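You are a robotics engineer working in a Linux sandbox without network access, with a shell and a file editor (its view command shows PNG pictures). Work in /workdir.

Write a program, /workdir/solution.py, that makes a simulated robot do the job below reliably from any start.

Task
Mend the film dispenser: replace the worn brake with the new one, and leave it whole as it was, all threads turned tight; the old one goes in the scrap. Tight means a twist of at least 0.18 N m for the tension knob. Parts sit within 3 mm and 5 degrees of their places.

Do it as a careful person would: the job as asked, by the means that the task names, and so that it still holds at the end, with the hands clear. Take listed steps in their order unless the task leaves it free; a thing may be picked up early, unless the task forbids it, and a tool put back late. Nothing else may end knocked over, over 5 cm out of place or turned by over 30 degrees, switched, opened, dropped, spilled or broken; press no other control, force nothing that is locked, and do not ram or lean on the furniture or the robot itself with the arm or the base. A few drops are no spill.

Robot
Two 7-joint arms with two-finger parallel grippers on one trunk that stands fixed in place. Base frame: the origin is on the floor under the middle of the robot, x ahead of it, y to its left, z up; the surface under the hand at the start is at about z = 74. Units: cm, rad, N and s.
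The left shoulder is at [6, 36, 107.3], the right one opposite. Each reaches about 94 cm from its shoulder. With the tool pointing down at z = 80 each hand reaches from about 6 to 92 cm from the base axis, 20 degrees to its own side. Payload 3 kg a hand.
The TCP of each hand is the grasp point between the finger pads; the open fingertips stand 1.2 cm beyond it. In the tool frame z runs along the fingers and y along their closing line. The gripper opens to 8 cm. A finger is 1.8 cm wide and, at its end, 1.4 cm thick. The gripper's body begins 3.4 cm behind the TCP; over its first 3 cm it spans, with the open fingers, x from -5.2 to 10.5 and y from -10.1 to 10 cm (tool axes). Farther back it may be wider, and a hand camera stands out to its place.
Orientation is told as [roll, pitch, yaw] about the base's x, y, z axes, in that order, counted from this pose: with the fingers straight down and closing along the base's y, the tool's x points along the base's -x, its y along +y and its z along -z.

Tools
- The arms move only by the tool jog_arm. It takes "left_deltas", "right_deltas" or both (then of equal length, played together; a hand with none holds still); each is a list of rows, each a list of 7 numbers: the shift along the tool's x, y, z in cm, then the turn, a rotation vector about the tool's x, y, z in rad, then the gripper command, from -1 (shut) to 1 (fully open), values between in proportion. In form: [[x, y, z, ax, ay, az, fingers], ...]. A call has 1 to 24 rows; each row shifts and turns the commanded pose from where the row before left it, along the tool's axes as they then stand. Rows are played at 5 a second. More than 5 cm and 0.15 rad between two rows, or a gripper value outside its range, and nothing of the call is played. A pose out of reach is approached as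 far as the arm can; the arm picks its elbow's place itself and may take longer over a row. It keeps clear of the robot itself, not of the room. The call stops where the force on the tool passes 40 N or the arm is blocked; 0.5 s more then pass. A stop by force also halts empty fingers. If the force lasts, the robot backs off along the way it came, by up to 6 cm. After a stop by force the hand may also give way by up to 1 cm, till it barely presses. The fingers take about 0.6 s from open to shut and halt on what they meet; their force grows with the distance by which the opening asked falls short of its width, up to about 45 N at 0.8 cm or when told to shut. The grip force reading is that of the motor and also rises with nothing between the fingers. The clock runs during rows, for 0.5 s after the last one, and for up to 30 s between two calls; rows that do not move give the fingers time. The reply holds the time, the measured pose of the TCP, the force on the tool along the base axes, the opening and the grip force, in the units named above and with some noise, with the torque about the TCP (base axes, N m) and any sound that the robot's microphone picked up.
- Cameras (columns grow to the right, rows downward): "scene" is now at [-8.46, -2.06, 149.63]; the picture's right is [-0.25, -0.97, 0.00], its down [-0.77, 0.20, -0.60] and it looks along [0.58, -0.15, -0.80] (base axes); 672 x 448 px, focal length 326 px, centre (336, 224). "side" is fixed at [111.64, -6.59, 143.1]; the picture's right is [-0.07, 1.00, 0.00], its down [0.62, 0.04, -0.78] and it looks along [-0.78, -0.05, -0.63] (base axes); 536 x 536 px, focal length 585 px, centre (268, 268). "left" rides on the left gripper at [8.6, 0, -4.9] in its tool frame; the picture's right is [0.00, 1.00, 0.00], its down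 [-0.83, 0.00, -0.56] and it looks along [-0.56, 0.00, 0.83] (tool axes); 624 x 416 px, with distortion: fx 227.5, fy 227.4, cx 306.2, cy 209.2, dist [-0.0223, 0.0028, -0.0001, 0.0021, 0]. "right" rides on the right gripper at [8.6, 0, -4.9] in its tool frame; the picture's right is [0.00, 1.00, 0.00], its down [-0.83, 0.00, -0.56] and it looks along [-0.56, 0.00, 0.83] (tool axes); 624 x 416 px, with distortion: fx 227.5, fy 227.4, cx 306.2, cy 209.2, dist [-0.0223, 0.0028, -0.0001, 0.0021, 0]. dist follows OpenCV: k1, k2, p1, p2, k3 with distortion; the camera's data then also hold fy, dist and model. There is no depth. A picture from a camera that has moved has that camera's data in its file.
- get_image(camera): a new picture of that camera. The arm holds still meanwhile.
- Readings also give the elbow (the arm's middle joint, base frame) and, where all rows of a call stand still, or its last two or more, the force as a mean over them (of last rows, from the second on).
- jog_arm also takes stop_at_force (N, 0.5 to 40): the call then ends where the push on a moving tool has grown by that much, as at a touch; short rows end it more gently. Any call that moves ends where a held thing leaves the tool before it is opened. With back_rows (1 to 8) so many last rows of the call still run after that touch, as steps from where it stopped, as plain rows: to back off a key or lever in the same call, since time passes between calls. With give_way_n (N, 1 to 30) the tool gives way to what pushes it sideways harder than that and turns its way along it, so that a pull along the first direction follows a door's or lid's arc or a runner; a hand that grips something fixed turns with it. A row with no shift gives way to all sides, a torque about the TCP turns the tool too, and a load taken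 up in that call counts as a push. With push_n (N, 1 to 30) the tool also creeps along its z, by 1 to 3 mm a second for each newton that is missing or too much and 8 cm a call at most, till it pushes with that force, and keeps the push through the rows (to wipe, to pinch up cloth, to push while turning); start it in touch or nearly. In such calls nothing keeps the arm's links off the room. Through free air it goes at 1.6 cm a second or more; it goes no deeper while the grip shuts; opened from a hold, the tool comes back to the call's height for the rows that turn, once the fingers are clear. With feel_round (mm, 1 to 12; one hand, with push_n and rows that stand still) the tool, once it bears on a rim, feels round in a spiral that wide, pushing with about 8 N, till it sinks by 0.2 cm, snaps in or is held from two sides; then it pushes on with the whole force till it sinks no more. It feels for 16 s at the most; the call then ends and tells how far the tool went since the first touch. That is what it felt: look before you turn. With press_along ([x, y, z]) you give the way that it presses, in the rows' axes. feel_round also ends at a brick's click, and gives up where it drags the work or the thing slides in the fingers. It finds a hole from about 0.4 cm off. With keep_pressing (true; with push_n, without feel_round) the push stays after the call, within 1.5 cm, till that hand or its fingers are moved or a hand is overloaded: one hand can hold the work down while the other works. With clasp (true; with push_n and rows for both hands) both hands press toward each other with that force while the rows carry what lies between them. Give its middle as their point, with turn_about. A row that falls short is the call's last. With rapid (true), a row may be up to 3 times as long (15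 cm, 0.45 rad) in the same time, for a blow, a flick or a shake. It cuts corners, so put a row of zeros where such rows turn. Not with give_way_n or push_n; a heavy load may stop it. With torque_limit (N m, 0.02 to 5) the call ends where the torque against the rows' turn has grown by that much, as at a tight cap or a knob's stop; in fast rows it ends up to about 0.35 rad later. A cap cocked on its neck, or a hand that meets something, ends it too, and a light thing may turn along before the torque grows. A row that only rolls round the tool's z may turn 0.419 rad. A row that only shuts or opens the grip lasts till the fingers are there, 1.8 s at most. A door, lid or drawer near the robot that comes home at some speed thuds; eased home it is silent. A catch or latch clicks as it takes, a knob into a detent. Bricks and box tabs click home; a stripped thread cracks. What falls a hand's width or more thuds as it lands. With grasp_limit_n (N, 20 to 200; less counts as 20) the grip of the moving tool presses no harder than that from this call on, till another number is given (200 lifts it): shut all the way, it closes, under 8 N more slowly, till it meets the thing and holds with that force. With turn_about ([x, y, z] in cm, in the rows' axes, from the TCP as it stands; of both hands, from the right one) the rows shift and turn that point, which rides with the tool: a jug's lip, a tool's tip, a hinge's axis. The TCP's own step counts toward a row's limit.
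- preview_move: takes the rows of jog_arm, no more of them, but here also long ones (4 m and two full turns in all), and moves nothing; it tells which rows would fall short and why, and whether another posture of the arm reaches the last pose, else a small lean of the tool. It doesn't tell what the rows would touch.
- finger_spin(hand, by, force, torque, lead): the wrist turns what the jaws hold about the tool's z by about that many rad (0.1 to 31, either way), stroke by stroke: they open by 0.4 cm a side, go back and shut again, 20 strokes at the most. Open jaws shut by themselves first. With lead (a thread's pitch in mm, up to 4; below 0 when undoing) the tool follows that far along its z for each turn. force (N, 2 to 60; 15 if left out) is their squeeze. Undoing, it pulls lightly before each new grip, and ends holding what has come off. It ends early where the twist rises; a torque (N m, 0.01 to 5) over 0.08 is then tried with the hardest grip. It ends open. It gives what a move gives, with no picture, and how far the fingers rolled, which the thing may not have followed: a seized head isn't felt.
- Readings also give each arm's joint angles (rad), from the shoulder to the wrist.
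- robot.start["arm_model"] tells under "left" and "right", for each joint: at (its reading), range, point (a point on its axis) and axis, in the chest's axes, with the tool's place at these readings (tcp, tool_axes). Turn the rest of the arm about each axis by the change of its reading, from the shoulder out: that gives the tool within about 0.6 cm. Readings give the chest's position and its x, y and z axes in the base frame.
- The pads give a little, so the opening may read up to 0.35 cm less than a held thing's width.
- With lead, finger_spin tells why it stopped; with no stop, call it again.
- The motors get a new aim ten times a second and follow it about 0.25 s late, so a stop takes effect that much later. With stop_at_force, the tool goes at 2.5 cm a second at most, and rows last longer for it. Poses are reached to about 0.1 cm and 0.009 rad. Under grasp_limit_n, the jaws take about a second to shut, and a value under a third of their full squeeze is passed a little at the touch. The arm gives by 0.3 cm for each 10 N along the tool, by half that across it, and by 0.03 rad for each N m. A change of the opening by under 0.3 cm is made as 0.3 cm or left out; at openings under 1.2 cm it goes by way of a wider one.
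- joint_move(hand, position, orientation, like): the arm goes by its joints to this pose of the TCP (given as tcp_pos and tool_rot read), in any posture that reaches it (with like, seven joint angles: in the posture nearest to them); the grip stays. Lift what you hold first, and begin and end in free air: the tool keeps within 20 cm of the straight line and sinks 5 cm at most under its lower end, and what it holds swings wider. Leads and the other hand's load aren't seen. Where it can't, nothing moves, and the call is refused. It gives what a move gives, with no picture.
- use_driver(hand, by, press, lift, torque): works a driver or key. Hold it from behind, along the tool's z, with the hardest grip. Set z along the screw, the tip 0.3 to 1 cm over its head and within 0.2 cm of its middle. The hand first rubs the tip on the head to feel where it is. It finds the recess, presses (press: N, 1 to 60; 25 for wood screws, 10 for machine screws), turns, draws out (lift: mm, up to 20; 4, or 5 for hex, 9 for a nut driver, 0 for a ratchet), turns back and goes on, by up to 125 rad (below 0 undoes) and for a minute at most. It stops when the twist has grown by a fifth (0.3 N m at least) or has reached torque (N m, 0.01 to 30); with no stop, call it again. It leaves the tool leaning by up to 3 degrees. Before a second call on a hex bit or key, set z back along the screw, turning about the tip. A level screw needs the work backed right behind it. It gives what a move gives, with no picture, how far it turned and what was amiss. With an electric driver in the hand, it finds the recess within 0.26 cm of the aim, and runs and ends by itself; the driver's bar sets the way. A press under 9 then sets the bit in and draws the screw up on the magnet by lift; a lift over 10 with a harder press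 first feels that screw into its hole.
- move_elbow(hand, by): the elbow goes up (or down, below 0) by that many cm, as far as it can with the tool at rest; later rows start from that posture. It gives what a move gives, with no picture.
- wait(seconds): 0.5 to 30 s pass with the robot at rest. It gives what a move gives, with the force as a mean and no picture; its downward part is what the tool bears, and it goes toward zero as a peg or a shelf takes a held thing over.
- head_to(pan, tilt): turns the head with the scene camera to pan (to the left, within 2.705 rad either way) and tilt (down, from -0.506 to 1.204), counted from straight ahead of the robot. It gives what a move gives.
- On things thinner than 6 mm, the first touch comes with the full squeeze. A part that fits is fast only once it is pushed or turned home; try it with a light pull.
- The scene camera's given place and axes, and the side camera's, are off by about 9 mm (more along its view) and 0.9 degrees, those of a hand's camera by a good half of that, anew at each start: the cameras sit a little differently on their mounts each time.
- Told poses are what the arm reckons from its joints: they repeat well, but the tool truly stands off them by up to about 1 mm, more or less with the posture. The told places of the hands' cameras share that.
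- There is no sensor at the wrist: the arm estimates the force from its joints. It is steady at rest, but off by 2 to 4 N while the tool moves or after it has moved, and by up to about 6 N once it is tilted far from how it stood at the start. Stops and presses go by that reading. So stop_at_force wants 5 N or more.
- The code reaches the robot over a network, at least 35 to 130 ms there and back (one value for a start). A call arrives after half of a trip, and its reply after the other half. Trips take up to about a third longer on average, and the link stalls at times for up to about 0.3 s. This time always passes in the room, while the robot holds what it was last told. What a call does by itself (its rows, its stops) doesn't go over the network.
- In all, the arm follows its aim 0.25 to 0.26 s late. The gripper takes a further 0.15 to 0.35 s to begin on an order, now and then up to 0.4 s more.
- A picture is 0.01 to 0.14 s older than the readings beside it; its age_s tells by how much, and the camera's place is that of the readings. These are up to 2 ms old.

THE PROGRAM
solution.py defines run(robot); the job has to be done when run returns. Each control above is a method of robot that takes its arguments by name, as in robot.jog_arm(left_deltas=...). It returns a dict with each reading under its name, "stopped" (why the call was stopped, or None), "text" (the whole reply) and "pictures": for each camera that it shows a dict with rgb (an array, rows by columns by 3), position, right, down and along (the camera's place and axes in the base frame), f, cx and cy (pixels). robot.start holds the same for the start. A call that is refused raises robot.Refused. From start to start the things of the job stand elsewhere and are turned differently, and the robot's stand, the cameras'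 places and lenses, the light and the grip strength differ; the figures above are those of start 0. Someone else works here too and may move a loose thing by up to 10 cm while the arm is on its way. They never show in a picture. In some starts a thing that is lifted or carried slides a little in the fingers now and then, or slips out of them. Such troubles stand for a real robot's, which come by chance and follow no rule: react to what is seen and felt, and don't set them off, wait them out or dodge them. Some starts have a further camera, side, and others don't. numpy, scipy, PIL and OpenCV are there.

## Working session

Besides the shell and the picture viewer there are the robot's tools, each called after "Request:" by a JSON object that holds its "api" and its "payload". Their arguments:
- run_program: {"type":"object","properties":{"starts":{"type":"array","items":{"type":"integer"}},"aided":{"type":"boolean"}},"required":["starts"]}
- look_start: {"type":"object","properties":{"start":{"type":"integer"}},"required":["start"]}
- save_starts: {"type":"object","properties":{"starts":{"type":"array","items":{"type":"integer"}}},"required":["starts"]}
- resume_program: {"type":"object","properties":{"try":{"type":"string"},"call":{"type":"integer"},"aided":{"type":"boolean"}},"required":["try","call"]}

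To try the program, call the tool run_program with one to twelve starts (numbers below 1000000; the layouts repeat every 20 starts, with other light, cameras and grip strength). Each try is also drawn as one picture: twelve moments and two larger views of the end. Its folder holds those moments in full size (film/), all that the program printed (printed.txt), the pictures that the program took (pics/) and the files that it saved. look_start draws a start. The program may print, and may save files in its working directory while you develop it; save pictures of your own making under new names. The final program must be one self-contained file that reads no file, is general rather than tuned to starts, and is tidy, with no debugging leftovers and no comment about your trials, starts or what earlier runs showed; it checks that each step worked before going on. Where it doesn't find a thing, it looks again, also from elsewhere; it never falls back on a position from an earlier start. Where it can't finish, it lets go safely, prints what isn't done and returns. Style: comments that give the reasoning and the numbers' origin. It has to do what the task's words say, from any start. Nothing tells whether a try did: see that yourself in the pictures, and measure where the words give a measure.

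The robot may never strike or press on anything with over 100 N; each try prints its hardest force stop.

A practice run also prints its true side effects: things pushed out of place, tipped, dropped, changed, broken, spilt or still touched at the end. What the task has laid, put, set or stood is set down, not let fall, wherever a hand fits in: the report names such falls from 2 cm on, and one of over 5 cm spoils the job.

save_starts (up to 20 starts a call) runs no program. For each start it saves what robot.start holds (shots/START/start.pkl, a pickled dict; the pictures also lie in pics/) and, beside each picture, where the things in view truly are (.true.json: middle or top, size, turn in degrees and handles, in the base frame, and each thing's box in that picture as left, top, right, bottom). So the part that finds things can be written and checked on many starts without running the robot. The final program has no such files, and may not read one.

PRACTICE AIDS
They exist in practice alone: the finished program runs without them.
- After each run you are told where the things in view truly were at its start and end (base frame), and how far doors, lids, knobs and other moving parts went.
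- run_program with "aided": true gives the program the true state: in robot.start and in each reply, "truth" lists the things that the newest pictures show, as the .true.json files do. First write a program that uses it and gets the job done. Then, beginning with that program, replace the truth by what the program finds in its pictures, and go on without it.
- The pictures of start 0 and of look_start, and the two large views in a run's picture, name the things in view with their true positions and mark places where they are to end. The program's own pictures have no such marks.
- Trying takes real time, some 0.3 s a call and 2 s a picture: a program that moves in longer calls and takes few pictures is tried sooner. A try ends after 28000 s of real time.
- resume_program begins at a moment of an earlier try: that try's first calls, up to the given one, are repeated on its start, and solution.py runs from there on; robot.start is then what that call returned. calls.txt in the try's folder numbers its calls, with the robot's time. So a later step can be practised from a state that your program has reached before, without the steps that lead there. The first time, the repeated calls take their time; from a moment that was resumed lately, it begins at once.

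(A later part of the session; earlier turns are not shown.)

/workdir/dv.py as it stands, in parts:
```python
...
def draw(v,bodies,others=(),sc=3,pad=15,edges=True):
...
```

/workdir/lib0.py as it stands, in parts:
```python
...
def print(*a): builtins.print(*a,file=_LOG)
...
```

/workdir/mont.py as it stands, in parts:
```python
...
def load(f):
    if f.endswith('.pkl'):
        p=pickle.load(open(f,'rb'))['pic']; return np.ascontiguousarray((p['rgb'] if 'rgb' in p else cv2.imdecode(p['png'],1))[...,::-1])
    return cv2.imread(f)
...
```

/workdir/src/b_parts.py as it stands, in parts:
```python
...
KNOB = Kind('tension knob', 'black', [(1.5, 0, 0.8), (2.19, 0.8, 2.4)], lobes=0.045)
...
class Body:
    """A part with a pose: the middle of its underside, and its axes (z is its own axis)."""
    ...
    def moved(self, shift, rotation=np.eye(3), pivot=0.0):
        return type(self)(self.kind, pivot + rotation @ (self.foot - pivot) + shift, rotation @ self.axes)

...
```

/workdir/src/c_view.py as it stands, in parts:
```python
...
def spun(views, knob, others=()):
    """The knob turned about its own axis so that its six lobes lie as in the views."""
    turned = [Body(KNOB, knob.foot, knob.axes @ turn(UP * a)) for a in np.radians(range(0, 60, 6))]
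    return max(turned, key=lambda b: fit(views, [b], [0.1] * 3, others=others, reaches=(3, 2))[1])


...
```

```bash
cd /workdir; cat dv.py; ls runs/016_start7/*.pkl | head -40 | tr '\n' ' '; grep -h "measure_held" runs/01[456]_start*/log.txt | grep knob | cut -c1-140
```

```text
# offline helpers
import pickle,glob,sys,os,time
from mont import mont
for _f in sorted(glob.glob('/workdir/src/[a-g]_*.py')): exec(compile(open(_f).read(),_f,'exec'))
np.set_printoptions(precision=2,suppress=True,linewidth=160)
NAMES={DISC:'film dispenser stand',ROD:'film dispenser stand',WORN:'worn brake',NEW:'new brake',ROLL:'narrow film roll',HUB:'top hub',KNOB:'tension knob'}
def load(f,mount=None):
    d=pickle.load(open(sorted(glob.glob(f))[0],'rb')); L=d['last']; fg=[]
    if 'png' in d['pic']: d['pic']['rgb']=cv2.imdecode(d['pic']['png'],1)
    if mount is None: mount=d['state']['mount'] if 'state' in d else np.zeros(6)
    tcp=np.array(L['right_tcp_pos']); R=tool_axes(L['right_tool_rot']); w=L['right_gripper_width']
    if 'dist' in d['pic']: fg=[Body(FINGER,tcp+R[:,1]*s*(w/2+.8),R) for s in(-1,1)]
    else: mount=np.zeros(6)
    v=View(d['pic'],mount,fg); v.truth={t['name']:t for t in d['truth'] or []}; v.tcp=tcp; v.R=R; v.w=w; v.raw=d['pic']['rgb']; v.d=d; v.name=os.path.basename(sorted(glob.glob(f))[0])[:-4]
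    return v
def true_body(v,k):
    t=v.truth[NAMES[k]]; return Body(k,np.array(t['centre'])-[0,0,t['size'][2]/2],turn([0,0,np.radians(t['yaw'])]))
def draw(v,bodies,others=(),sc=3,pad=15,edges=True):
    im=cv2.resize(np.ascontiguousarray(v.raw[...,::-1]),None,fx=sc,fy=sc,interpolation=cv2.INTER_CUBIC); P=[]
    for i,b in enumerate(bodies):
        if not b.kind.colour: continue
        p,n,_=v.outline(i,[*bodies,*others])
        if not len(p): continue
        px=v.project(p); P.append(px)
        for q in px: cv2.circle(im,tuple(np.int32((q+.5)*sc*4-2)),4,(0,255,255),-1,cv2.LINE_AA,2)
    if not P: return im[:50,:50]
    P=np.vstack(P); a=np.maximum(P.min(0)-pad,0).astype(int)*sc; b=(P.max(0)+pad).astype(int)*sc
    return im[a[1]:b[1],a[0]:b[0]]
from collections import defaultdict
def resid(v,B,acc,others=(),reach=2):
    for i,b in enumerate(B):
        if not b.kind.colour: continue
        p,n,_=v.outline(i,[*B,*others])
        if not len(p): continue
        e,w=v.edges(p,n,b.kind.colour,reach); m=((e-v.project(p))*n).sum(1)*((p-v.eye)@v.axes[:,2])/v.focal[0]
        l=(p-b.foot)@b.axes; 
        ray=unit(p-v.eye); rad=unit(l*[1,1,0])@b.axes.T; tg=np.cross(b.axis,rad); o=unit(np.cross(tg,ray)); o*=np.sign((o*rad).sum(1))[:,None]
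        for k in range(len(p)):
            z=round(l[k,2],2); rim=z in np.round(b.kind.cylinders[:,1:],2)
            if w[k]>.3: acc[b.kind.name,z if rim else -1].append((m[k],(o[k]@rad[k]) if rim else 1,o[k]@b.axis if rim else 0))
def report(acc):
    for k in sorted(acc):
        a=np.array(acc[k]); 
        sol=np.linalg.solve(a[:,1:].T@a[:,1:]+.02*np.eye(2),a[:,1:].T@a[:,0])
        print(k,len(a),'med %.3f sd %.3f'%(np.median(a[:,0]),a[:,0].std()),'dr %.3f dz %.3f'%tuple(sol))
def calib(vs):
    T=true_body(vs[0],DISC).foot
    B=stack(T,[ROLL,HUB,KNOB])
    B,q=fit(vs,B,(1,1,.3),mount=[.5]*3+[.01]*3,reaches=(20,14,8,5))
    B[-1]=spun(vs,B[-1],B[:-1])
    B,q=fit(vs,B,(1,1,.3),mount=[.5]*3+[.01]*3,reaches=(3,2,2))
    return B,q,T
import json
def shot(s,cam='scene'):
    d=pickle.load(open(f'/workdir/shots/{s}/start.pkl','rb')); v=View(d['pictures'][cam]); v.raw=d['pictures'][cam]['rgb']
    v.truth={}
    for c in ('side','right','left','scene'):
        t=json.load(open(glob.glob(f'/workdir/shots/{s}/pics/*{c}.true.json')[0])); t=t if isinstance(t,list) else t.get('things',t)
        v.truth.update({x['name']:x for x in t})
    v.start=d; return v
runs/016_start7/ground.pkl runs/016_start7/p01_find_stand.pkl runs/016_start7/p02_survey.pkl runs/016_start7/p03_survey.pkl runs/016_start7/p04_survey.pkl runs/016_start7/p05_survey.pkl runs/016_start7/p06_survey.pkl runs/016_start7/p07_survey.pkl runs/016_start7/p08_survey.pkl runs/016_start7/p09_approach.pkl runs/016_start7/p100_check.pkl runs/016_start7/p101_check.pkl runs/016_start7/p102_check.pkl runs/016_start7/p10_park.pkl runs/016_start7/p11_approach.pkl runs/016_start7/p12_park.pkl runs/016_start7/p13_approach.pkl runs/016_start7/p14_scrap.pkl runs/016_start7/p15_scrap.pkl runs/016_start7/p16_approach.pkl runs/016_start7/p17_approach.pkl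 runs/016_start7/p18_seat.pkl runs/016_start7/p19_approach.pkl runs/016_start7/p20_seat.pkl runs/016_start7/p21_approach.pkl runs/016_start7/p22_seat.pkl runs/016_start7/p23_seat.pkl runs/016_start7/p24_seat.pkl runs/016_start7/p25_seat.pkl runs/016_start7/p26_seat.pkl runs/016_start7/p27_seat.pkl runs/016_start7/p28_inspect.pkl runs/016_start7/p29_inspect.pkl runs/016_start7/p30_inspect.pkl runs/016_start7/p31_candidates.pkl runs/016_start7/p32_candidates.pkl runs/016_start7/p33_inspect.pkl runs/016_start7/p34_inspect.pkl runs/016_start7/p35_inspect.pkl runs/016_start7/p36_approach.pkl = measure_held q 0.66 foot -0.26 0.03 1.96 axis 0.07 -0.00 -1.00 ERR tension knob -0.24 -0.02 -0.18 tilt 4.2/0
= measure_held q 0.72 foot -0.20 -0.08 1.76 axis 0.03 -0.00 -1.00 ERR tension knob 0.24 -0.10 -0.04 tilt 1.5/0
= measure_held q 0.58 foot 0.05 -0.08 1.67 axis -0.10 -0.00 -0.99 ERR tension knob -0.07 0.17 0.10 tilt 5.9/0
= measure_held q 0.71 foot 0.04 0.07 1.80 axis 0.00 -0.00 -1.00 ERR tension knob -0.16 -0.08 0.11 tilt 0.1/0
= measure_held q 0.60 foot 0.00 0.08 1.86 axis 0.01 -0.00 -1.00 ERR tension knob -0.10 0.04 -0.04 tilt 0.4/0
= measure_held q 0.48 foot -0.16 -0.11 1.68 axis 0.03 -0.01 -1.00 ERR tension knob 0.08 -0.07 -0.10 tilt 1.3/1
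= measure_held q 0.54 foot -0.35 0.07 1.82 axis 0.10 0.00 -1.00 ERR tension knob -0.24 -0.02 0.02 tilt 5.4/0
= measure_held q 0.62 foot -0.20 0.05 1.92 axis 0.04 0.00 -1.00 ERR tension knob -0.25 -0.18 -0.02 tilt 2.2/0
= measure_held q 0.55 foot 0.27 -0.07 1.55 axis -0.03 -0.00 -1.00 ERR tension knob 0.30 0.18 0.25 tilt 1.8/0
= measure_held q 0.49 foot 0.01 0.04 1.88 axis 0.01 -0.00 -1.00 ERR tension knob -0.01 0.01 0.08 tilt 0.9/0
= measure_held q 0.53 foot -0.27 0.05 1.96 axis 0.06 -0.00 -1.00 ERR tension knob -0.11 -0.12 -0.23 tilt 3.2/0
= measure_held True foot -0.37 0.01 1.80 axis 0.00 0.00 -1.00 ERR tension knob -0.25 -0.11 -0.06 tilt 0.2/1
= measure_held True foot -0.08 -0.01 1.48 axis -0.00 -0.00 -1.00 ERR tension knob 0.02 -0.05 0.24 tilt 0.2/0
= measure_held True foot 0.00 -0.01 1.84 axis 0.00 -0.00 -1.00 ERR tension knob -0.07 -0.03 -0.01 tilt 0.6/1
= measure_held True foot -0.00 0.01 1.81 axis -0.00 0.00 -1.00 ERR tension knob -0.07 -0.00 -0.02 tilt 0.5/1
= measure_held True foot -0.31 0.01 1.79 axis -0.00 -0.00 -1.00 ERR tension knob -0.25 -0.12 0.03 tilt 0.3/0
= measure_held True foot -0.09 0.01 1.67 axis -0.00 0.00 -1.00 ERR tension knob 0.12 -0.04 0.06 tilt 0.2/1
= measure_held True foot -0.44 0.02 1.89 axis 0.00 -0.00 -1.00 ERR tension knob -0.39 -0.14 -0.11 tilt 0.4/0
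= measure_held True foot -0.40 0.03 1.86 axis 0.00 -0.00 -1.00 ERR tension knob -0.34 -0.08 -0.06 tilt 0.2/0
= measure_held True foot 0.23 0.02 1.37 axis 0.00 -0.00 -1.00 ERR tension knob 0.16 -0.02 0.29 tilt 0.3/1
= measure_held True foot 0.42 0.04 1.39 axis 0.00 -0.00 -1.00 ERR tension knob 0.32 0.03 0.48 tilt 0.2/1
= measure_held True foot 0.53 0.05 1.22 axis 0.00 -0.00 -1.00 ERR tension knob 0.44 0.09 0.58 tilt 0.3/1
= measure_held True foot 0.61 0.07 1.18 axis 0.00 -0.00 -1.00 ERR tension knob 0.50 0.09 0.66 tilt 0.2/1
= measure_held True foot 0.49 0.07 1.38 axis 0.00 -0.00 -1.00 ERR tension knob 0.25 -0.04 0.47 tilt 0.2/5
= measure_held True foot 0.42 0.08 1.40 axis 0.00 -0.00 -1.00 ERR tension knob 0.19 -0.09 0.40 tilt 0.2/4
= measure_held True foot 0.46 0.03 1.22 axis -0.00 -0.00 -1.00 ERR tension knob 0.46 0.08 0.47 tilt 0.4/0
= measure_held True foot 0.72 0.05 0.85 axis -0.00 -0.00 -1.00 ERR tension knob 0.73 0.21 0.88 tilt 0.3/0
= measure_held True foot 0.77 0.06 0.79 axis -0.00 -0.00 -1.00 ERR tension knob 0.80 0.17 0.90 tilt 0.2/1
= measure_held True foot 0.65 0.07 0.85 axis -0.00 -0.00 -1.00 ERR tension knob 0.67 0.15 0.86 tilt 0.2/1
= measure_held True foot 0.59 0.07 0.88 axis -0.00 -0.00 -1.00 ERR tension knob 0.63 0.05 0.76 tilt 0.2/1
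= measure_held True foot 0.54 0.08 0.89 axis -0.00 -0.00 -1.00 ERR tension knob 0.61 0.03 0.79 tilt 0.3/1
= measure_held True foot 0.45 0.02 1.27 axis 0.00 0.00 -1.00 ERR tension knob 0.50 0.14 0.53 tilt 0.1/0
= measure_held True foot 0.67 0.03 1.01 axis -0.00 0.00 -1.00 ERR tension knob 0.66 0.17 0.81 tilt 0.3/0
= measure_held True foot 0.63 0.04 1.01 axis -0.00 0.00 -1.00 ERR tension knob 0.64 0.12 0.82 tilt 0.3/0
= measure_held True foot 0.79 0.05 0.80 axis -0.00 0.00 -1.00 ERR tension knob 0.76 0.16 1.01 tilt 0.3/0
= measure_held True foot 0.69 0.06 0.93 axis -0.00 0.00 -1.00 ERR tension knob 0.72 0.12 0.82 tilt 0.4/1
= measure_held True foot 0.64 0.06 0.94 axis -0.00 0.00 -1.00 ERR tension knob 0.65 0.17 0.84 tilt 0.2/0
= measure_held True foot 0.39 0.02 1.35 axis -0.00 -0.00 -1.00 ERR tension knob 0.27 0.03 0.49 tilt 0.3/0
= measure_held True foot 0.68 0.04 1.02 axis -0.00 -0.00 -1.00 ERR tension knob 0.59 0.10 0.81 tilt 0.3/0
= measure_held True foot 0.69 0.06 0.99 axis -0.00 -0.00 -1.00 ERR tension knob 0.67 0.10 0.76 tilt 0.3/0
= measure_held True foot 0.69 0.05 0.95 axis -0.00 -0.00 -1.00 ERR tension knob 0.60 0.12 0.82 tilt 0.3/1
= measure_held False foot 0.78 0.06 1.19 axis -0.17 -0.00 -0.98 ERR tension knob 0.50 0.10 0.59 tilt 9.7/1
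= measure_held True foot 0.30 0.03 1.31 axis -0.00 -0.00 -1.00 ERR tension knob 0.28 0.05 0.49 tilt 0.4/0
= measure_held True foot 0.37 0.05 1.23 axis -0.00 -0.00 -1.00 ERR tension knob 0.39 0.07 0.51 tilt 0.2/0
= measure_held True foot 0.36 0.06 1.17 axis -0.00 -0.00 -1.00 ERR tension knob 0.35 0.08 0.56 tilt 0.2/0
= measure_held True foot 0.34 0.07 1.26 axis -0.00 -0.00 -1.00 ERR tension knob 0.37 0.05 0.49 tilt 0.5/1
```

```bash
cd /workdir; cat > t.py <<'E'
from dv import *
ims=[]
for r in sorted(glob.glob('runs/01[56]_start*')):
    for f in sorted(glob.glob(r+'/p*_seat.pkl')):
        v=load(f); h=v.d['state']['held']
        if h and h[0]=='tension knob':
            b=Body(KNOB,h[1],h[2]).moved(v.tcp,v.R); b=spun([v],b)
            im=draw(v,[b],sc=3,pad=22); im=np.uint8(255*(im/255.)**.6)
            cv2.putText(im,r[5:]+' '+v.name,(3,12),0,.4,(0,0,255)); cv2.imwrite('v/k%d.png'%len(ims),im); ims.append('v/k%d.png'%len(ims)); break
print(ims)
E
python3 t.py; python3 mont.py v/a.png 4 1 v/k[0-7].png
```

```text
['v/k0.png', 'v/k1.png', 'v/k2.png', 'v/k3.png', 'v/k4.png', 'v/k5.png', 'v/k6.png', 'v/k7.png']
```

View /workdir/v/a.png

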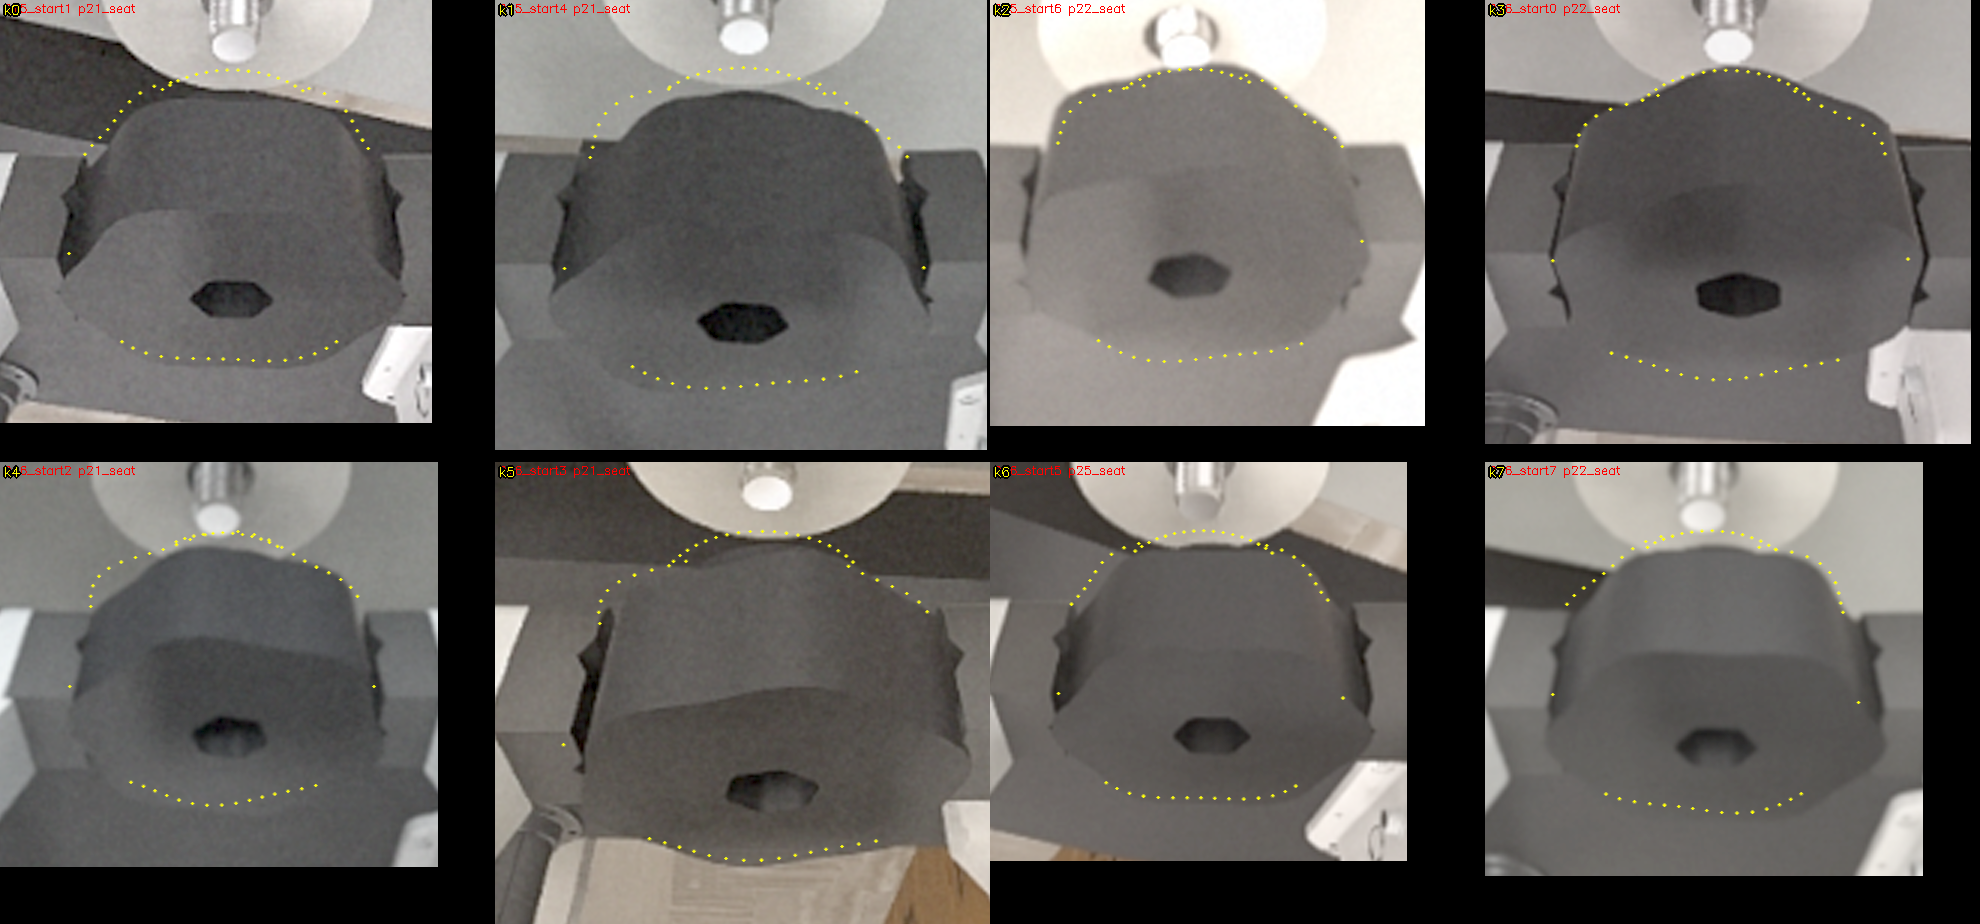

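```bash
cd /workdir; for s in 2 7; do sed -n '/^> tighten/,/^> check/p' runs/016_start$s/log.txt | sed -E 's/\| [-0-9.]+ [-0-9.]+ /| /' | cut -c1-250; done; grep -h -B1 "^> screw_on" runs/01[456]_start*/log.txt | grep jog | cut -c1-130
```

```text
> tighten  308.9
  172 jog_ 310.5 46.51 -4.72 95.74 | -2.92 F -0 0 2 Tz 0.17 w 7.99 0 knob -147.0 89.4 stand -83.0
= travel cost 0.01 (min 0.00) pitch -0.00 twist 2.71
  173 pic 22 approach
= measure_stand True 0.93/0 0.00/0 ERR stand -0.13 -0.31 0.00 tilt 0.0/0
  174 jog_ 312.0 46.81 -4.96 94.79 | -2.93 F -1 0 1 Tz 0.2 w 6.88 0 knob -147.0 89.4 stand -83.0
  175 jog_ 315.1 46.84 -4.94 89.81 | -2.93 F 1 -0 0 Tz 0.32 w 6.88 0 knob -147.0 89.4 stand -83.0
  176 jog_ 316.7 46.85 -4.95 89.81 | 2.64 F -1 -1 2 Tz 0.44 w 5.77 0 knob -147.0 89.4 stand -83.0
  177 fing 356.4 46.67 -4.63 89.55 | 1.16 F -1 -1 2 Tz 0.15 w 6.66 0 knob 72.0 89.2 stand -84.0 fingers rolled: 8.657 strokes: 5 stopped: the twist at the wrist rose to the torque asked for
  178 jog_ 357.3 46.67 -4.63 89.55 | 1.16 F -1 -1 2 Tz 0.16 w 5.77 0 knob 72.0 89.2 stand -84.0
  179 jog_ 358.5 46.68 -4.65 89.54 | 1.07 F 0 0 2 Tz 0.31 w 5.77 0 knob 72.0 89.2 stand -84.0
  180 wait 359.6 46.68 -4.65 89.54 | 1.07 F 0 0 2 Tz 0.31 w 5.77 0 knob 72.0 89.2 stand -84.0
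  181 jog_ 361.4 46.66 -4.64 89.54 | 1.07 F 0 -0 1 Tz 0.29 w 4.29 39 knob 72.0 89.2 stand -84.0
  182 jog_ 362.6 46.70 -4.64 89.56 | 0.99 F 2 -0 2 Tz 0.29 w 4.25 37 knob 71.0 89.2 stand -85.0
  183 wait 363.7 46.70 -4.64 89.56 | 0.99 F 2 -1 2 Tz 0.21 w 4.25 37 knob 71.0 89.2 stand -85.0
= holding_twist -0.10
  184 jog_ 364.9 46.69 -4.63 89.55 | 0.98 F 1 0 2 Tz 0.04 w 5.74 0 knob 71.0 89.2 stand -85.0
  185 jog_ 366.0 46.71 -4.65 89.54 | 0.89 F 1 -0 1 Tz 0.25 w 5.74 0 knob 71.0 89.2 stand -85.0
  186 wait 367.1 46.70 -4.64 89.54 | 0.89 F 1 -0 1 Tz 0.25 w 5.74 0 knob 71.0 89.2 stand -85.0
  187 jog_ 368.8 46.71 -4.65 89.54 | 0.89 F 1 0 1 Tz 0.1 w 4.33 38 knob 71.0 89.2 stand -85.0
  188 jog_ 369.9 46.73 -4.72 89.54 | 0.80 F 0 1 0 Tz 0.56 w 4.33 39 knob 66.0 89.2 stand -87.0
  189 wait 371.0 46.73 -4.71 89.54 | 0.80 F -0 -1 0 Tz 0.51 w 4.33 39 knob 66.0 89.2 stand -87.0
= holding_twist 0.26
  190 jog_ 371.9 46.62 -4.60 89.57 | 0.80 F 0 -0 1 Tz 0.25 w 5.85 0 knob 66.0 89.2 stand -87.0
  191 jog_ 373.1 46.64 -4.59 89.56 | 0.72 F -1 0 2 Tz 0.31 w 5.85 0 knob 66.0 89.2 stand -87.0
  192 wait 374.2 46.65 -4.60 89.55 | 0.72 F -1 0 2 Tz 0.31 w 5.85 0 knob 66.0 89.2 stand -87.0
  193 jog_ 375.8 46.73 -4.75 89.50 | 0.71 F 0 -3 2 Tz 0.44 w 4.4 39 knob 66.0 89.2 stand -87.0
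  194 jog_ 376.9 46.65 -4.69 89.51 | 0.63 F -0 -1 1 Tz 0.41 w 4.4 39 knob 62.0 89.2 stand -91.0
  195 wait 378.0 46.65 -4.69 89.51 | 0.63 F 0 -1 1 Tz 0.39 w 4.4 39 knob 62.0 89.2 stand -91.0
= holding_twist 0.08
  196 jog_ 379.0 46.65 -4.68 89.51 | 0.62 F -0 -0 0 Tz 0.24 w 5.77 0 knob 62.0 89.2 stand -91.0
  197 jog_ 380.1 46.68 -4.68 89.59 | 0.53 F -0 -1 0 Tz 0.06 w 5.77 0 knob 62.0 89.2 stand -91.0
  198 wait 381.2 46.68 -4.69 89.56 | 0.53 F -1 -0 1 Tz 0.06 w 5.77 0 knob 62.0 89.2 stand -91.0
  199 jog_ 382.9 46.68 -4.71 89.56 | 0.53 F -1 -1 0 Tz 0.21 w 4.4 39 knob 62.0 89.2 stand -91.0
  200 jog_ 384.1 46.69 -4.73 89.53 | 0.45 F 3 -2 -0 Tz 0.21 w 4.4 39 knob 57.0 89.2 stand -95.0
  201 wait 385.1 46.69 -4.73 89.53 | 0.45 F -0 -3 -0 Tz 0.25 w 4.4 39 knob 57.0 89.2 stand -95.0
= holding_twist 0.19
  202 jog_ 386.1 46.69 -4.68 89.56 | 0.44 F -0 -1 1 Tz 0.16 w 5.81 0 knob 57.0 89.2 stand -95.0
  203 jog_ 387.2 46.68 -4.68 89.56 | 0.35 F -1 -0 0 Tz 0.11 w 5.81 0 knob 57.0 89.2 stand -95.0
  204 wait 388.3 46.68 -4.68 89.56 | 0.35 F -1 -0 0 Tz 0.1 w 5.81 0 knob 57.0 89.2 stand -95.0
  205 jog_ 390.0 46.71 -4.75 89.55 | 0.35 F -2 -3 1 Tz 0.05 w 4.37 39 knob 57.0 89.2 stand -95.0
  206 jog_ 391.1 46.76 -4.71 89.58 | 0.27 F 1 -0 1 Tz 0.58 w 4.29 37 knob 57.0 89.2 stand -96.0
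  207 wait 392.2 46.75 -4.71 89.58 | 0.27 F 3 -0 1 Tz 0.32 w 4.29 37 knob 56.0 89.2 stand -96.0
= holding_twist 0.22
  208 jog_ 393.2 46.63 -4.70 89.56 | 0.26 F -0 1 1 Tz 0.12 w 5.77 0 knob 56.0 89.2 stand -96.0
  209 jog_ 394.4 46.62 -4.70 89.55 | 0.17 F -1 -1 1 Tz 0.14 w 5.77 0 knob 56.0 89.2 stand -96.0
  210 wait 395.4 46.63 -4.71 89.56 | 0.17 F -1 -1 1 Tz 0.14 w 5.77 0 knob 56.0 89.2 stand -96.0
  211 jog_ 397.1 46.65 -4.77 89.54 | 0.17 F -1 -3 2 Tz 0.15 w 4.25 39 knob 56.0 89.2 stand -96.0
  212 jog_ 398.3 46.61 -4.59 89.53 | 0.09 F -2 2 2 Tz 0.21 w 4.29 39 knob 51.0 89.2 stand -100.0
  213 wait 399.3 46.61 -4.59 89.53 | 0.09 F -2 2 2 Tz 0.3 w 4.25 39 knob 51.0 89.2 stand -100.0
= holding_twist 0.16
  214 jog_ 400.5 46.66 -4.63 89.53 | 0.08 F -0 0 2 Tz 0.19 w 6.77 0 knob 51.0 89.2 stand -100.0
  215 jog_ 402.0 46.65 -4.64 97.61 | 0.08 F -1 0 0 Tz 0.08 w 6.77 0 knob 51.0 89.2 stand -100.0
> tighten  402.0
  217 jog_ 403.6 46.76 -4.94 95.81 | 0.09 F -1 -0 2 Tz 0.29 w 7.96 0 knob 51.0 89.2 stand -100.0
= travel cost 0.00 (min 0.00) pitch -0.00 twist -0.57
  218 pic 23 approach
= measure_stand True 0.92/0 0.03/0 ERR stand -0.16 -0.24 0.00 tilt 0.0/0
  219 jog_ 405.1 46.31 -4.88 94.80 | 0.08 F -0 -0 1 Tz 0.24 w 6.88 0 knob 51.0 89.2 stand -100.0
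  220 jog_ 408.3 46.30 -4.80 89.79 | 0.08 F -1 -1 2 Tz 0.39 w 6.88 0 knob 51.0 89.2 stand -100.0
  221 jog_ 410.7 46.26 -4.80 89.79 | 2.66 F -0 0 2 Tz 0.21 w 5.77 0 knob 51.0 89.2 stand -100.0
  222 fing 423.3 46.37 -4.65 89.81 | 2.48 F -1 0 1 Tz 0.16 w 6.51 0 knob 38.0 89.2 stand -113.0 fingers rolled: 0.017 strokes: 2 stopped: the twist at the wrist rose to the torque asked for
  223 jog_ 424.5 46.37 -4.65 89.81 | 2.48 F -1 0 1 Tz 0.15 w 5.85 0 knob 38.0 89.2 stand -113.0
  224 jog_ 425.6 46.42 -4.62 89.82 | 2.39 F -1 -1 0 Tz 0.23 w 5.85 0 knob 38.0 89.2 stand -113.0
  225 wait 426.7 46.42 -4.63 89.82 | 2.40 F -1 -0 0 Tz 0.22 w 5.85 0 knob 38.0 89.2 stand -113.0
  226 jog_ 428.4 46.39 -4.66 89.81 | 2.40 F -1 -1 2 Tz 0.27 w 4.29 39 knob 38.0 89.2 stand -113.0
  227 jog_ 429.6 46.38 -4.66 89.81 | 2.32 F -0 -0 1 Tz 0.6 w 4.29 39 knob 34.0 89.2 stand -117.0
  228 wait 430.7 46.38 -4.66 89.81 | 2.32 F -0 -0 1 Tz 0.72 w 4.29 39 knob 33.0 89.2 stand -117.0
= holding_twist 0.50
  229 jog_ 431.9 46.38 -4.66 89.80 | 2.31 F -0 -0 1 Tz 0.29 w 6.81 0 knob 33.0 89.2 stand -117.0
  230 jog_ 433.2 46.33 -4.67 97.87 | 2.31 F -0 0 -1 Tz -0.03 w 6.81 0 knob 33.0 89.2 stand -117.0
> check  433.2
> tighten  838.8
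  617 jog_ 840.4 43.87 -2.65 95.71 | -2.85 F -0 -1 0 Tz 0.07 w 7.97 0 knob 109.0 89.4 stand -92.0 hardest press of base, trunk or arm so far: 44 N
= travel cost 0.01 (min 0.00) pitch -0.00 twist 2.71
  618 pic 99 approach
= measure_stand True 0.96/0 0.00/0 ERR stand 0.02 -0.18 -0.01 tilt 0.0/0
  619 jog_ 841.9 43.64 -2.75 94.80 | -2.85 F -0 -1 -0 Tz 0.02 w 6.86 0 knob 109.0 89.4 stand -92.0 hardest press of base, trunk or arm so far: 44 N
  620 jog_ 845.0 43.63 -2.72 89.78 | -2.85 F 1 -2 -0 Tz 0.01 w 6.86 0 knob 109.0 89.4 stand -92.0 hardest press of base, trunk or arm so far: 44 N
  621 jog_ 846.4 43.65 -2.72 89.80 | 2.72 F -2 -0 -1 Tz 0.0 w 5.76 0 knob 109.0 89.4 stand -92.0 hardest press of base, trunk or arm so far: 44 N
  622 fing 887.3 43.63 -2.60 89.57 | 1.31 F -0 -1 -2 Tz -0.03 w 6.55 0 knob -30.0 89.2 stand -92.0 hardest press of base, trunk or arm so far: 44 N fingers rolled: 8.465 strokes: 5 stopped: the twist at the wrist rose to the torque asked for
  623 jog_ 888.5 43.63 -2.60 89.57 | 1.31 F -0 -1 -2 Tz -0.04 w 5.86 0 knob -30.0 89.2 stand -92.0 hardest press of base, trunk or arm so far: 44 N
  624 jog_ 889.7 43.63 -2.59 89.58 | 1.22 F -0 -0 -1 Tz -0.07 w 5.86 0 knob -30.0 89.2 stand -92.0 hardest press of base, trunk or arm so far: 44 N
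  625 wait 890.7 43.63 -2.60 89.58 | 1.22 F -0 -0 -0 Tz -0.07 w 5.86 0 knob -30.0 89.2 stand -92.0 hardest press of base, trunk or arm so far: 44 N
  626 jog_ 892.4 43.64 -2.60 89.58 | 1.22 F 0 -1 -0 Tz -0.09 w 4.32 24 knob -30.0 89.2 stand -92.0 hardest press of base, trunk or arm so far: 44 N
  627 jog_ 893.6 43.61 -2.62 89.57 | 1.15 F -1 -3 -1 Tz 0.63 w 4.32 24 knob -34.0 89.2 stand -94.0 hardest press of base, trunk or arm so far: 44 N
  628 wait 894.6 43.61 -2.62 89.57 | 1.15 F -0 -2 -1 Tz 0.23 w 4.32 24 knob -34.0 89.2 stand -94.0 hardest press of base, trunk or arm so far: 44 N
= holding_twist 0.30
  629 jog_ 895.8 43.61 -2.61 89.58 | 1.13 F -1 -1 -1 Tz -0.06 w 6.84 0 knob -34.0 89.2 stand -94.0 hardest press of base, trunk or arm so far: 44 N
  630 jog_ 897.4 43.59 -2.58 97.58 | 1.13 F -0 0 -2 Tz -0.02 w 6.84 0 knob -34.0 89.2 stand -94.0 hardest press of base, trunk or arm so far: 44 N
> check  897.4
  135 jog_ 230.2 57.47 -18.78 78.78 | 0.00 0.00 0.15 F 2 0 0 Tz -0.04 w 4.36 45 rel 0.1 -0.0 0.6 t0
  133 jog_ 230.2 51.26 -24.40 78.67 | -0.01 0.00 0.08 F 1 2 -3 Tz 0.02 w 4.38 30 rel -0.0 -0.0 0.4 t1
  150 jog_ 271.9 40.82 -3.52 91.07 | 0.00 0.01 -2.82 F -1 2 -2 Tz 0.18 w 4.39 34 rel -0.0 0.1 0.7 t0 STOP-F
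  149 jog_ 248.3 57.40 -6.84 90.58 | -0.00 0.00 -3.06 F 4 -1 -4 Tz 0.0 w 4.29 32 rel -0.1 -0.0 0.5 t0 STOP-F
  161 jog_ 275.2 47.20 -1.23 91.11 | -0.01 0.00 -2.88 F 1 1 1 Tz 0.1 w 4.22 24 rel 0.1 0.0 0.6 t1 STOP-F
  157 jog_ 256.2 44.25 -11.77 90.95 | 0.00 0.00 -3.02 F 2 1 1 Tz 0.14 w 4.38 46 rel 0.0 0.0 0.7 t0 STOP-F
  151 jog_ 256.1 46.85 -4.60 90.92 | 0.00 -0.01 -2.92 F -0 -0 2 Tz 0.21 w 4.25 39 rel 0.1 0.0 0.6 t0 STOP-F
  148 jog_ 252.5 38.36 -17.30 90.63 | 0.00 0.00 -3.05 F 1 4 -1 Tz 0.13 w 4.26 29 rel -0.2 -0.0 0.5 t0 STOP-F
  169 jog_ 271.3 35.14 0.38 91.09 | 0.00 0.00 -2.68 F -1 2 1 Tz -0.04 w 4.41 44 rel -0.1 0.1 0.6 t0 STOP-F
  197 jog_ 307.5 43.31 -2.51 90.97 | 0.01 -0.01 -2.85 F -0 -0 -1 Tz -0.02 w 4.39 24 rel 0.2 -0.1 0.6 t4 STOP-F
  596 jog_ 782.7 43.73 -2.49 90.67 | 0.00 -0.01 -2.85 F 0 0 1 Tz -0.05 w 4.39 24 rel -0.0 0.0 0.6 t0 hardest press of base, trunk 
```

```bash
cd /workdir; cat > solution.py <<'E'
def run(robot):
    def go(rows, tag):
        r = robot.jog_arm(right_deltas=rows)
        T = {x['name']: x for x in r['truth']}
        k, s = T['tension knob'], T['film dispenser stand']
        ex = [l for l in r['text'].split('\n') if 'heard' in l or 'stopped' in l]
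        print(tag, 'Tz', r['right_wrist_torque'][2], 'Fz', r['right_force'][2], 'z', r['right_tcp_pos'][2], 'yaw', r['right_tool_rot'][2], 'rel', k['yaw'] - s['yaw'], 'stand', s['yaw'], *ex)
    Z = [0, 0, 0, 0, 0, 0, -1]
    go([Z] * 3, 'shut')
    go([[0, 0, 0, 0, 0, -.1, -1]] * 3 + [Z] * 3, 'back')
    go([[0, 0, .3, 0, 0, 0, -1]] * 2 + [Z] * 3, 'press')
    for i in range(24):
        go([[0, 0, 0, 0, 0, .035, -1]] + [Z] * 3, i)
E
grep -n "" runs/016_start2/calls.txt | sed -n 176,179p
```

```text
176:176 316.7 s jog_arm
177:177 356.4 s finger_spin
178:178 357.3 s jog_arm
179:179 358.5 s jog_arm
```

Request:
{"api": "resume_program", "payload": {"try": "016_start2", "call": 177, "aided": true}}

```text
start 2: the program ran to its end; ended at 394 s after 27 calls; force stops 0; side effects: wrapper knob is still touched; picture: runs/017_start2/film.png
truly, at the start (base frame, cm): film dispenser stand middle [46.9, -4.3, 81.7], turned -90.0 degrees; new brake middle [34.1, -8.8, 75.6], turned 133.0 degrees; narrow film roll middle [46.9, -4.3, 81.8], turned -90.0 degrees; top hub middle [46.9, -4.3, 86.4], turned -90.0 degrees; tension knob middle [46.9, -4.3, 89.2], turned -90.0 degrees; worn brake middle [46.9, -4.3, 77.2], turned -90.0 degrees; scrap top [48.0, 12.8, 74.4], turned 90.0 degrees; caster wheel middle [53.4, 27.5, 81.7], turned to 0.0 degrees (shut 0.0, open 360.0); caster wheel middle [45.4, 27.5, 81.7], turned to -0.0 degrees (shut 0.0, open 360.0); caster wheel middle [53.4, 34.5, 81.7], turned to 0.0 degrees (shut 0.0, open 360.0); caster wheel middle [45.4, 34.5, 81.7], turned to -0.0 degrees (shut 0.0, open 360.0); brake caster middle [53.2, 27.5, 78.4], turned 0.0 degrees; plain caster middle [44.2, 27.5, 78.4], turned 0.0 degrees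; brake caster middle [53.2, 34.5, 78.4], turned 0.0 degrees; plain caster middle [44.2, 34.5, 78.4], turned 0.0 degrees; scrap tray middle [48.0, 12.8, 75.4], turned -90.0 degrees
truly, at the end (base frame, cm): film dispenser stand middle [46.6, -4.7, 81.7], turned -88.0 degrees; new brake middle [46.6, -4.8, 77.2], turned 128.0 degrees; narrow film roll middle [46.6, -4.9, 81.8], turned -88.0 degrees; top hub middle [46.7, -4.8, 86.4], turned -88.0 degrees; tension knob middle [46.6, -4.7, 89.2], turned 55.0 degrees; worn brake middle [47.8, 12.5, 76.0], turned -108.0 degrees; scrap top [48.0, 12.8, 74.4], turned 90.0 degrees; scrap tray middle [48.0, 12.8, 75.4], turned -90.0 degrees; dispenser leaflet middle [74.2, 5.5, 87.3], turned -89.0 degrees; screw tin middle [44.5, -31.5, 75.0], turned -100.0 degrees; hook pack middle [54.5, -31.5, 75.0], turned -92.0 degrees; caster wheel middle [45.4, 27.5, 81.7], turned to -0.0 degrees (shut 0.0, open 360.0); doorstop middle [34.0, -31.5, 75.1], turned 175.0 degrees; caster wheel middle [53.4, 27.5, 81.7], turned to 0.0 degrees (shut 0.0, open 360.0); plain caster middle [44.2, 27.5, 78.4], turned 0.0 degrees; brake caster middle [53.2, 27.5, 78.4], turned 0.0 degrees
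truly, parts that move: caster wheel turns from 0 (shut) to 360 (open) degrees: 0 at the start, 0 to 0 on the way, 0 at the end; caster wheel turns from 0 (shut) to 360 (open) degrees: -0 at the start, -0 to -0 on the way, -0 at the end; caster wheel turns from 0 (shut) to 360 (open) degrees: 0 at the start, 0 to 0 on the way, 0 at the end; caster wheel turns from 0 (shut) to 360 (open) degrees: -0 at the start, -0 to -0 on the way, -0 at the end; red parts box inner wall turns from 90 (shut) to 0 (open) degrees: -0 at the start, -0 to -0 on the way, -0 at the end; red parts box wall top turns from 90 (shut) to 0 (open) degrees: -0 at the start, -0 to -0 on the way, -0 at the end; caster wheel turns from 0 (shut) to 360 (open) degrees: -0 at the start, -0 to -0 on the way, -0 at the end; red parts box front wall turns from 90 (shut) to 0 (open) degrees: -0 at the start, -0 to -0 on the way, -0 at the end
shut Tz -0.04 Fz 1.5 z 89.55 yaw 1.159 rel 156.0 stand -84.0
back Tz 0.15 Fz 0.6 z 89.56 yaw 1.459 rel 173.0 stand -84.0
press Tz 0.17 Fz 14.7 z 89.55 yaw 1.457 rel 173.0 stand -84.0
0 Tz 0.32 Fz 14.6 z 89.55 yaw 1.435 rel 172.0 stand -84.0
1 Tz 0.33 Fz 14.6 z 89.55 yaw 1.394 rel 169.0 stand -84.0
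2 Tz -0.05 Fz 13.6 z 89.55 yaw 1.361 rel 168.0 stand -84.0
3 Tz 0.28 Fz 14.5 z 89.55 yaw 1.325 rel 166.0 stand -84.0
4 Tz 0.35 Fz 13.8 z 89.55 yaw 1.296 rel 164.0 stand -84.0
5 Tz 0.38 Fz 14.6 z 89.55 yaw 1.264 rel 162.0 stand -84.0
6 Tz 0.61 Fz 14.2 z 89.55 yaw 1.227 rel 160.0 stand -84.0
7 Tz 0.45 Fz 13.8 z 89.54 yaw 1.194 rel 158.0 stand -84.0
8 Tz 0.9 Fz 15.3 z 89.54 yaw 1.164 rel 157.0 stand -84.0
9 Tz 0.67 Fz 13.9 z 89.54 yaw 1.129 rel 155.0 stand -84.0
10 Tz 0.77 Fz 14.3 z 89.54 yaw 1.091 rel 153.0 stand -84.0
11 Tz 0.77 Fz 12.9 z 89.56 yaw 1.058 rel 153.0 stand -84.0
12 Tz 0.64 Fz 12.7 z 89.53 yaw 1.018 rel 153.0 stand -84.0
13 Tz 0.45 Fz 11.9 z 89.52 yaw 0.983 rel 153.0 stand -84.0
14 Tz 0.19 Fz 6.2 z 89.54 yaw 0.946 rel 153.0 stand -85.0
15 Tz 0.75 Fz 12.0 z 89.52 yaw 0.92 rel 153.0 stand -85.0
16 Tz 0.76 Fz 11.4 z 89.51 yaw 0.887 rel 151.0 stand -85.0
17 Tz 1.02 Fz 12.2 z 89.51 yaw 0.859 rel 149.0 stand -85.0
18 Tz 0.97 Fz 12.2 z 89.51 yaw 0.822 rel 147.0 stand -85.0
19 Tz 0.93 Fz 12.6 z 89.51 yaw 0.791 rel 146.0 stand -85.0
20 Tz 1.13 Fz 13.6 z 89.5 yaw 0.757 rel 145.0 stand -86.0
21 Tz 0.95 Fz 10.4 z 89.47 yaw 0.723 rel 145.0 stand -87.0
22 Tz 1.27 Fz 11.0 z 89.46 yaw 0.686 rel 143.0 stand -87.0
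23 Tz 1.28 Fz 11.4 z 89.46 yaw 0.654 rel 143.0 stand -88.0
```

```bash
cd /workdir; sed -i 's/go(\[\[0, 0, 0, 0, 0, -.1, -1\]\] \* 3 + \[Z\] \* 3, .back.)/pass/; s/\[0, 0, .3, 0, 0, 0, -1\]\] \* 2/[0, 0, .3, 0, 0, 0, -1]] * 3/; s/range(24)/range(14)/; s/0, .035, -1/0, .08, -1/' solution.py; cat solution.py | tail -7
```

```text
        print(tag, 'Tz', r['right_wrist_torque'][2], 'Fz', r['right_force'][2], 'z', r['right_tcp_pos'][2], 'yaw', r['right_tool_rot'][2], 'rel', k['yaw'] - s['yaw'], 'stand', s['yaw'], *ex)
    Z = [0, 0, 0, 0, 0, 0, -1]
    go([Z] * 3, 'shut')
    pass
    go([[0, 0, .3, 0, 0, 0, -1]] * 3 + [Z] * 3, 'press')
    for i in range(14):
        go([[0, 0, 0, 0, 0, .08, -1]] + [Z] * 3, i)
```

Request:
{"api": "resume_program", "payload": {"try": "016_start2", "call": 177, "aided": true}}

```text
start 2: the program ran to its end; ended at 379 s after 16 calls; force stops 0; side effects: wrapper knob is still touched; picture: runs/018_start2/film.png
truly, at the start (base frame, cm): film dispenser stand middle [46.9, -4.3, 81.7], turned -90.0 degrees; new brake middle [34.1, -8.8, 75.6], turned 133.0 degrees; narrow film roll middle [46.9, -4.3, 81.8], turned -90.0 degrees; top hub middle [46.9, -4.3, 86.4], turned -90.0 degrees; tension knob middle [46.9, -4.3, 89.2], turned -90.0 degrees; worn brake middle [46.9, -4.3, 77.2], turned -90.0 degrees; scrap top [48.0, 12.8, 74.4], turned 90.0 degrees; caster wheel middle [53.4, 27.5, 81.7], turned to 0.0 degrees (shut 0.0, open 360.0); caster wheel middle [45.4, 27.5, 81.7], turned to -0.0 degrees (shut 0.0, open 360.0); caster wheel middle [53.4, 34.5, 81.7], turned to 0.0 degrees (shut 0.0, open 360.0); caster wheel middle [45.4, 34.5, 81.7], turned to -0.0 degrees (shut 0.0, open 360.0);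 brake caster middle [53.2, 27.5, 78.4], turned 0.0 degrees; plain caster middle [44.2, 27.5, 78.4], turned 0.0 degrees; brake caster middle [53.2, 34.5, 78.4], turned 0.0 degrees; plain caster middle [44.2, 34.5, 78.4], turned 0.0 degrees; scrap tray middle [48.0, 12.8, 75.4], turned -90.0 degrees
truly, at the end (base frame, cm): film dispenser stand middle [46.5, -4.6, 81.7], turned -89.0 degrees; new brake middle [46.5, -4.7, 77.2], turned 127.0 degrees; narrow film roll middle [46.5, -4.7, 81.8], turned -90.0 degrees; top hub middle [46.5, -4.6, 86.4], turned -89.0 degrees; tension knob middle [46.5, -4.6, 89.2], turned 51.0 degrees; worn brake middle [47.8, 12.5, 76.0], turned -108.0 degrees; scrap top [48.0, 12.8, 74.4], turned 90.0 degrees; scrap tray middle [48.0, 12.8, 75.4], turned -90.0 degrees; dispenser leaflet middle [74.2, 5.5, 87.3], turned -89.0 degrees; screw tin middle [44.5, -31.5, 75.0], turned -100.0 degrees; hook pack middle [54.5, -31.5, 75.0], turned -92.0 degrees; caster wheel middle [45.4, 27.5, 81.7], turned to -0.0 degrees (shut 0.0, open 360.0); doorstop middle [34.0, -31.5, 75.1], turned 175.0 degrees; caster wheel middle [53.4, 27.5, 81.7], turned to 0.0 degrees (shut 0.0, open 360.0); plain caster middle [44.2, 27.5, 78.4], turned 0.0 degrees; brake caster middle [53.2, 27.5, 78.4], turned 0.0 degrees
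truly, parts that move: caster wheel turns from 0 (shut) to 360 (open) degrees: 0 at the start, 0 to 0 on the way, 0 at the end; caster wheel turns from 0 (shut) to 360 (open) degrees: -0 at the start, -0 to -0 on the way, -0 at the end; caster wheel turns from 0 (shut) to 360 (open) degrees: 0 at the start, 0 to 0 on the way, 0 at the end; caster wheel turns from 0 (shut) to 360 (open) degrees: -0 at the start, -0 to -0 on the way, -0 at the end
shut Tz -0.04 Fz 1.5 z 89.55 yaw 1.159 rel 156.0 stand -84.0
press Tz 0.19 Fz 22.6 z 89.55 yaw 1.159 rel 156.0 stand -84.0
0 Tz 0.71 Fz 20.5 z 89.53 yaw 1.091 rel 155.0 stand -84.0
1 Tz 0.54 Fz 19.6 z 89.53 yaw 1.012 rel 155.0 stand -84.0
2 Tz 1.03 Fz 19.6 z 89.5 yaw 0.94 rel 153.0 stand -84.0
3 Tz 0.73 Fz 19.7 z 89.5 yaw 0.871 rel 149.0 stand -84.0
4 Tz 1.38 Fz 19.6 z 89.5 yaw 0.797 rel 145.0 stand -84.0
5 Tz 1.3 Fz 16.9 z 89.45 yaw 0.716 rel 143.0 stand -84.0
6 Tz 1.29 Fz 15.9 z 89.41 yaw 0.632 rel 141.0 stand -84.0
7 Tz 1.09 Fz 15.9 z 89.39 yaw 0.551 rel 141.0 stand -85.0
8 Tz 1.18 Fz 15.5 z 89.37 yaw 0.475 rel 141.0 stand -85.0
9 Tz 1.19 Fz 16.4 z 89.33 yaw 0.388 rel 141.0 stand -85.0
10 Tz 0.56 Fz 13.5 z 89.33 yaw 0.299 rel 141.0 stand -85.0
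11 Tz 0.92 Fz 14.8 z 89.32 yaw 0.216 rel 141.0 stand -85.0
12 Tz 1.2 Fz 14.0 z 89.29 yaw 0.15 rel 141.0 stand -86.0
13 Tz 1.23 Fz 12.6 z 89.24 yaw 0.073 rel 140.0 stand -89.0
```

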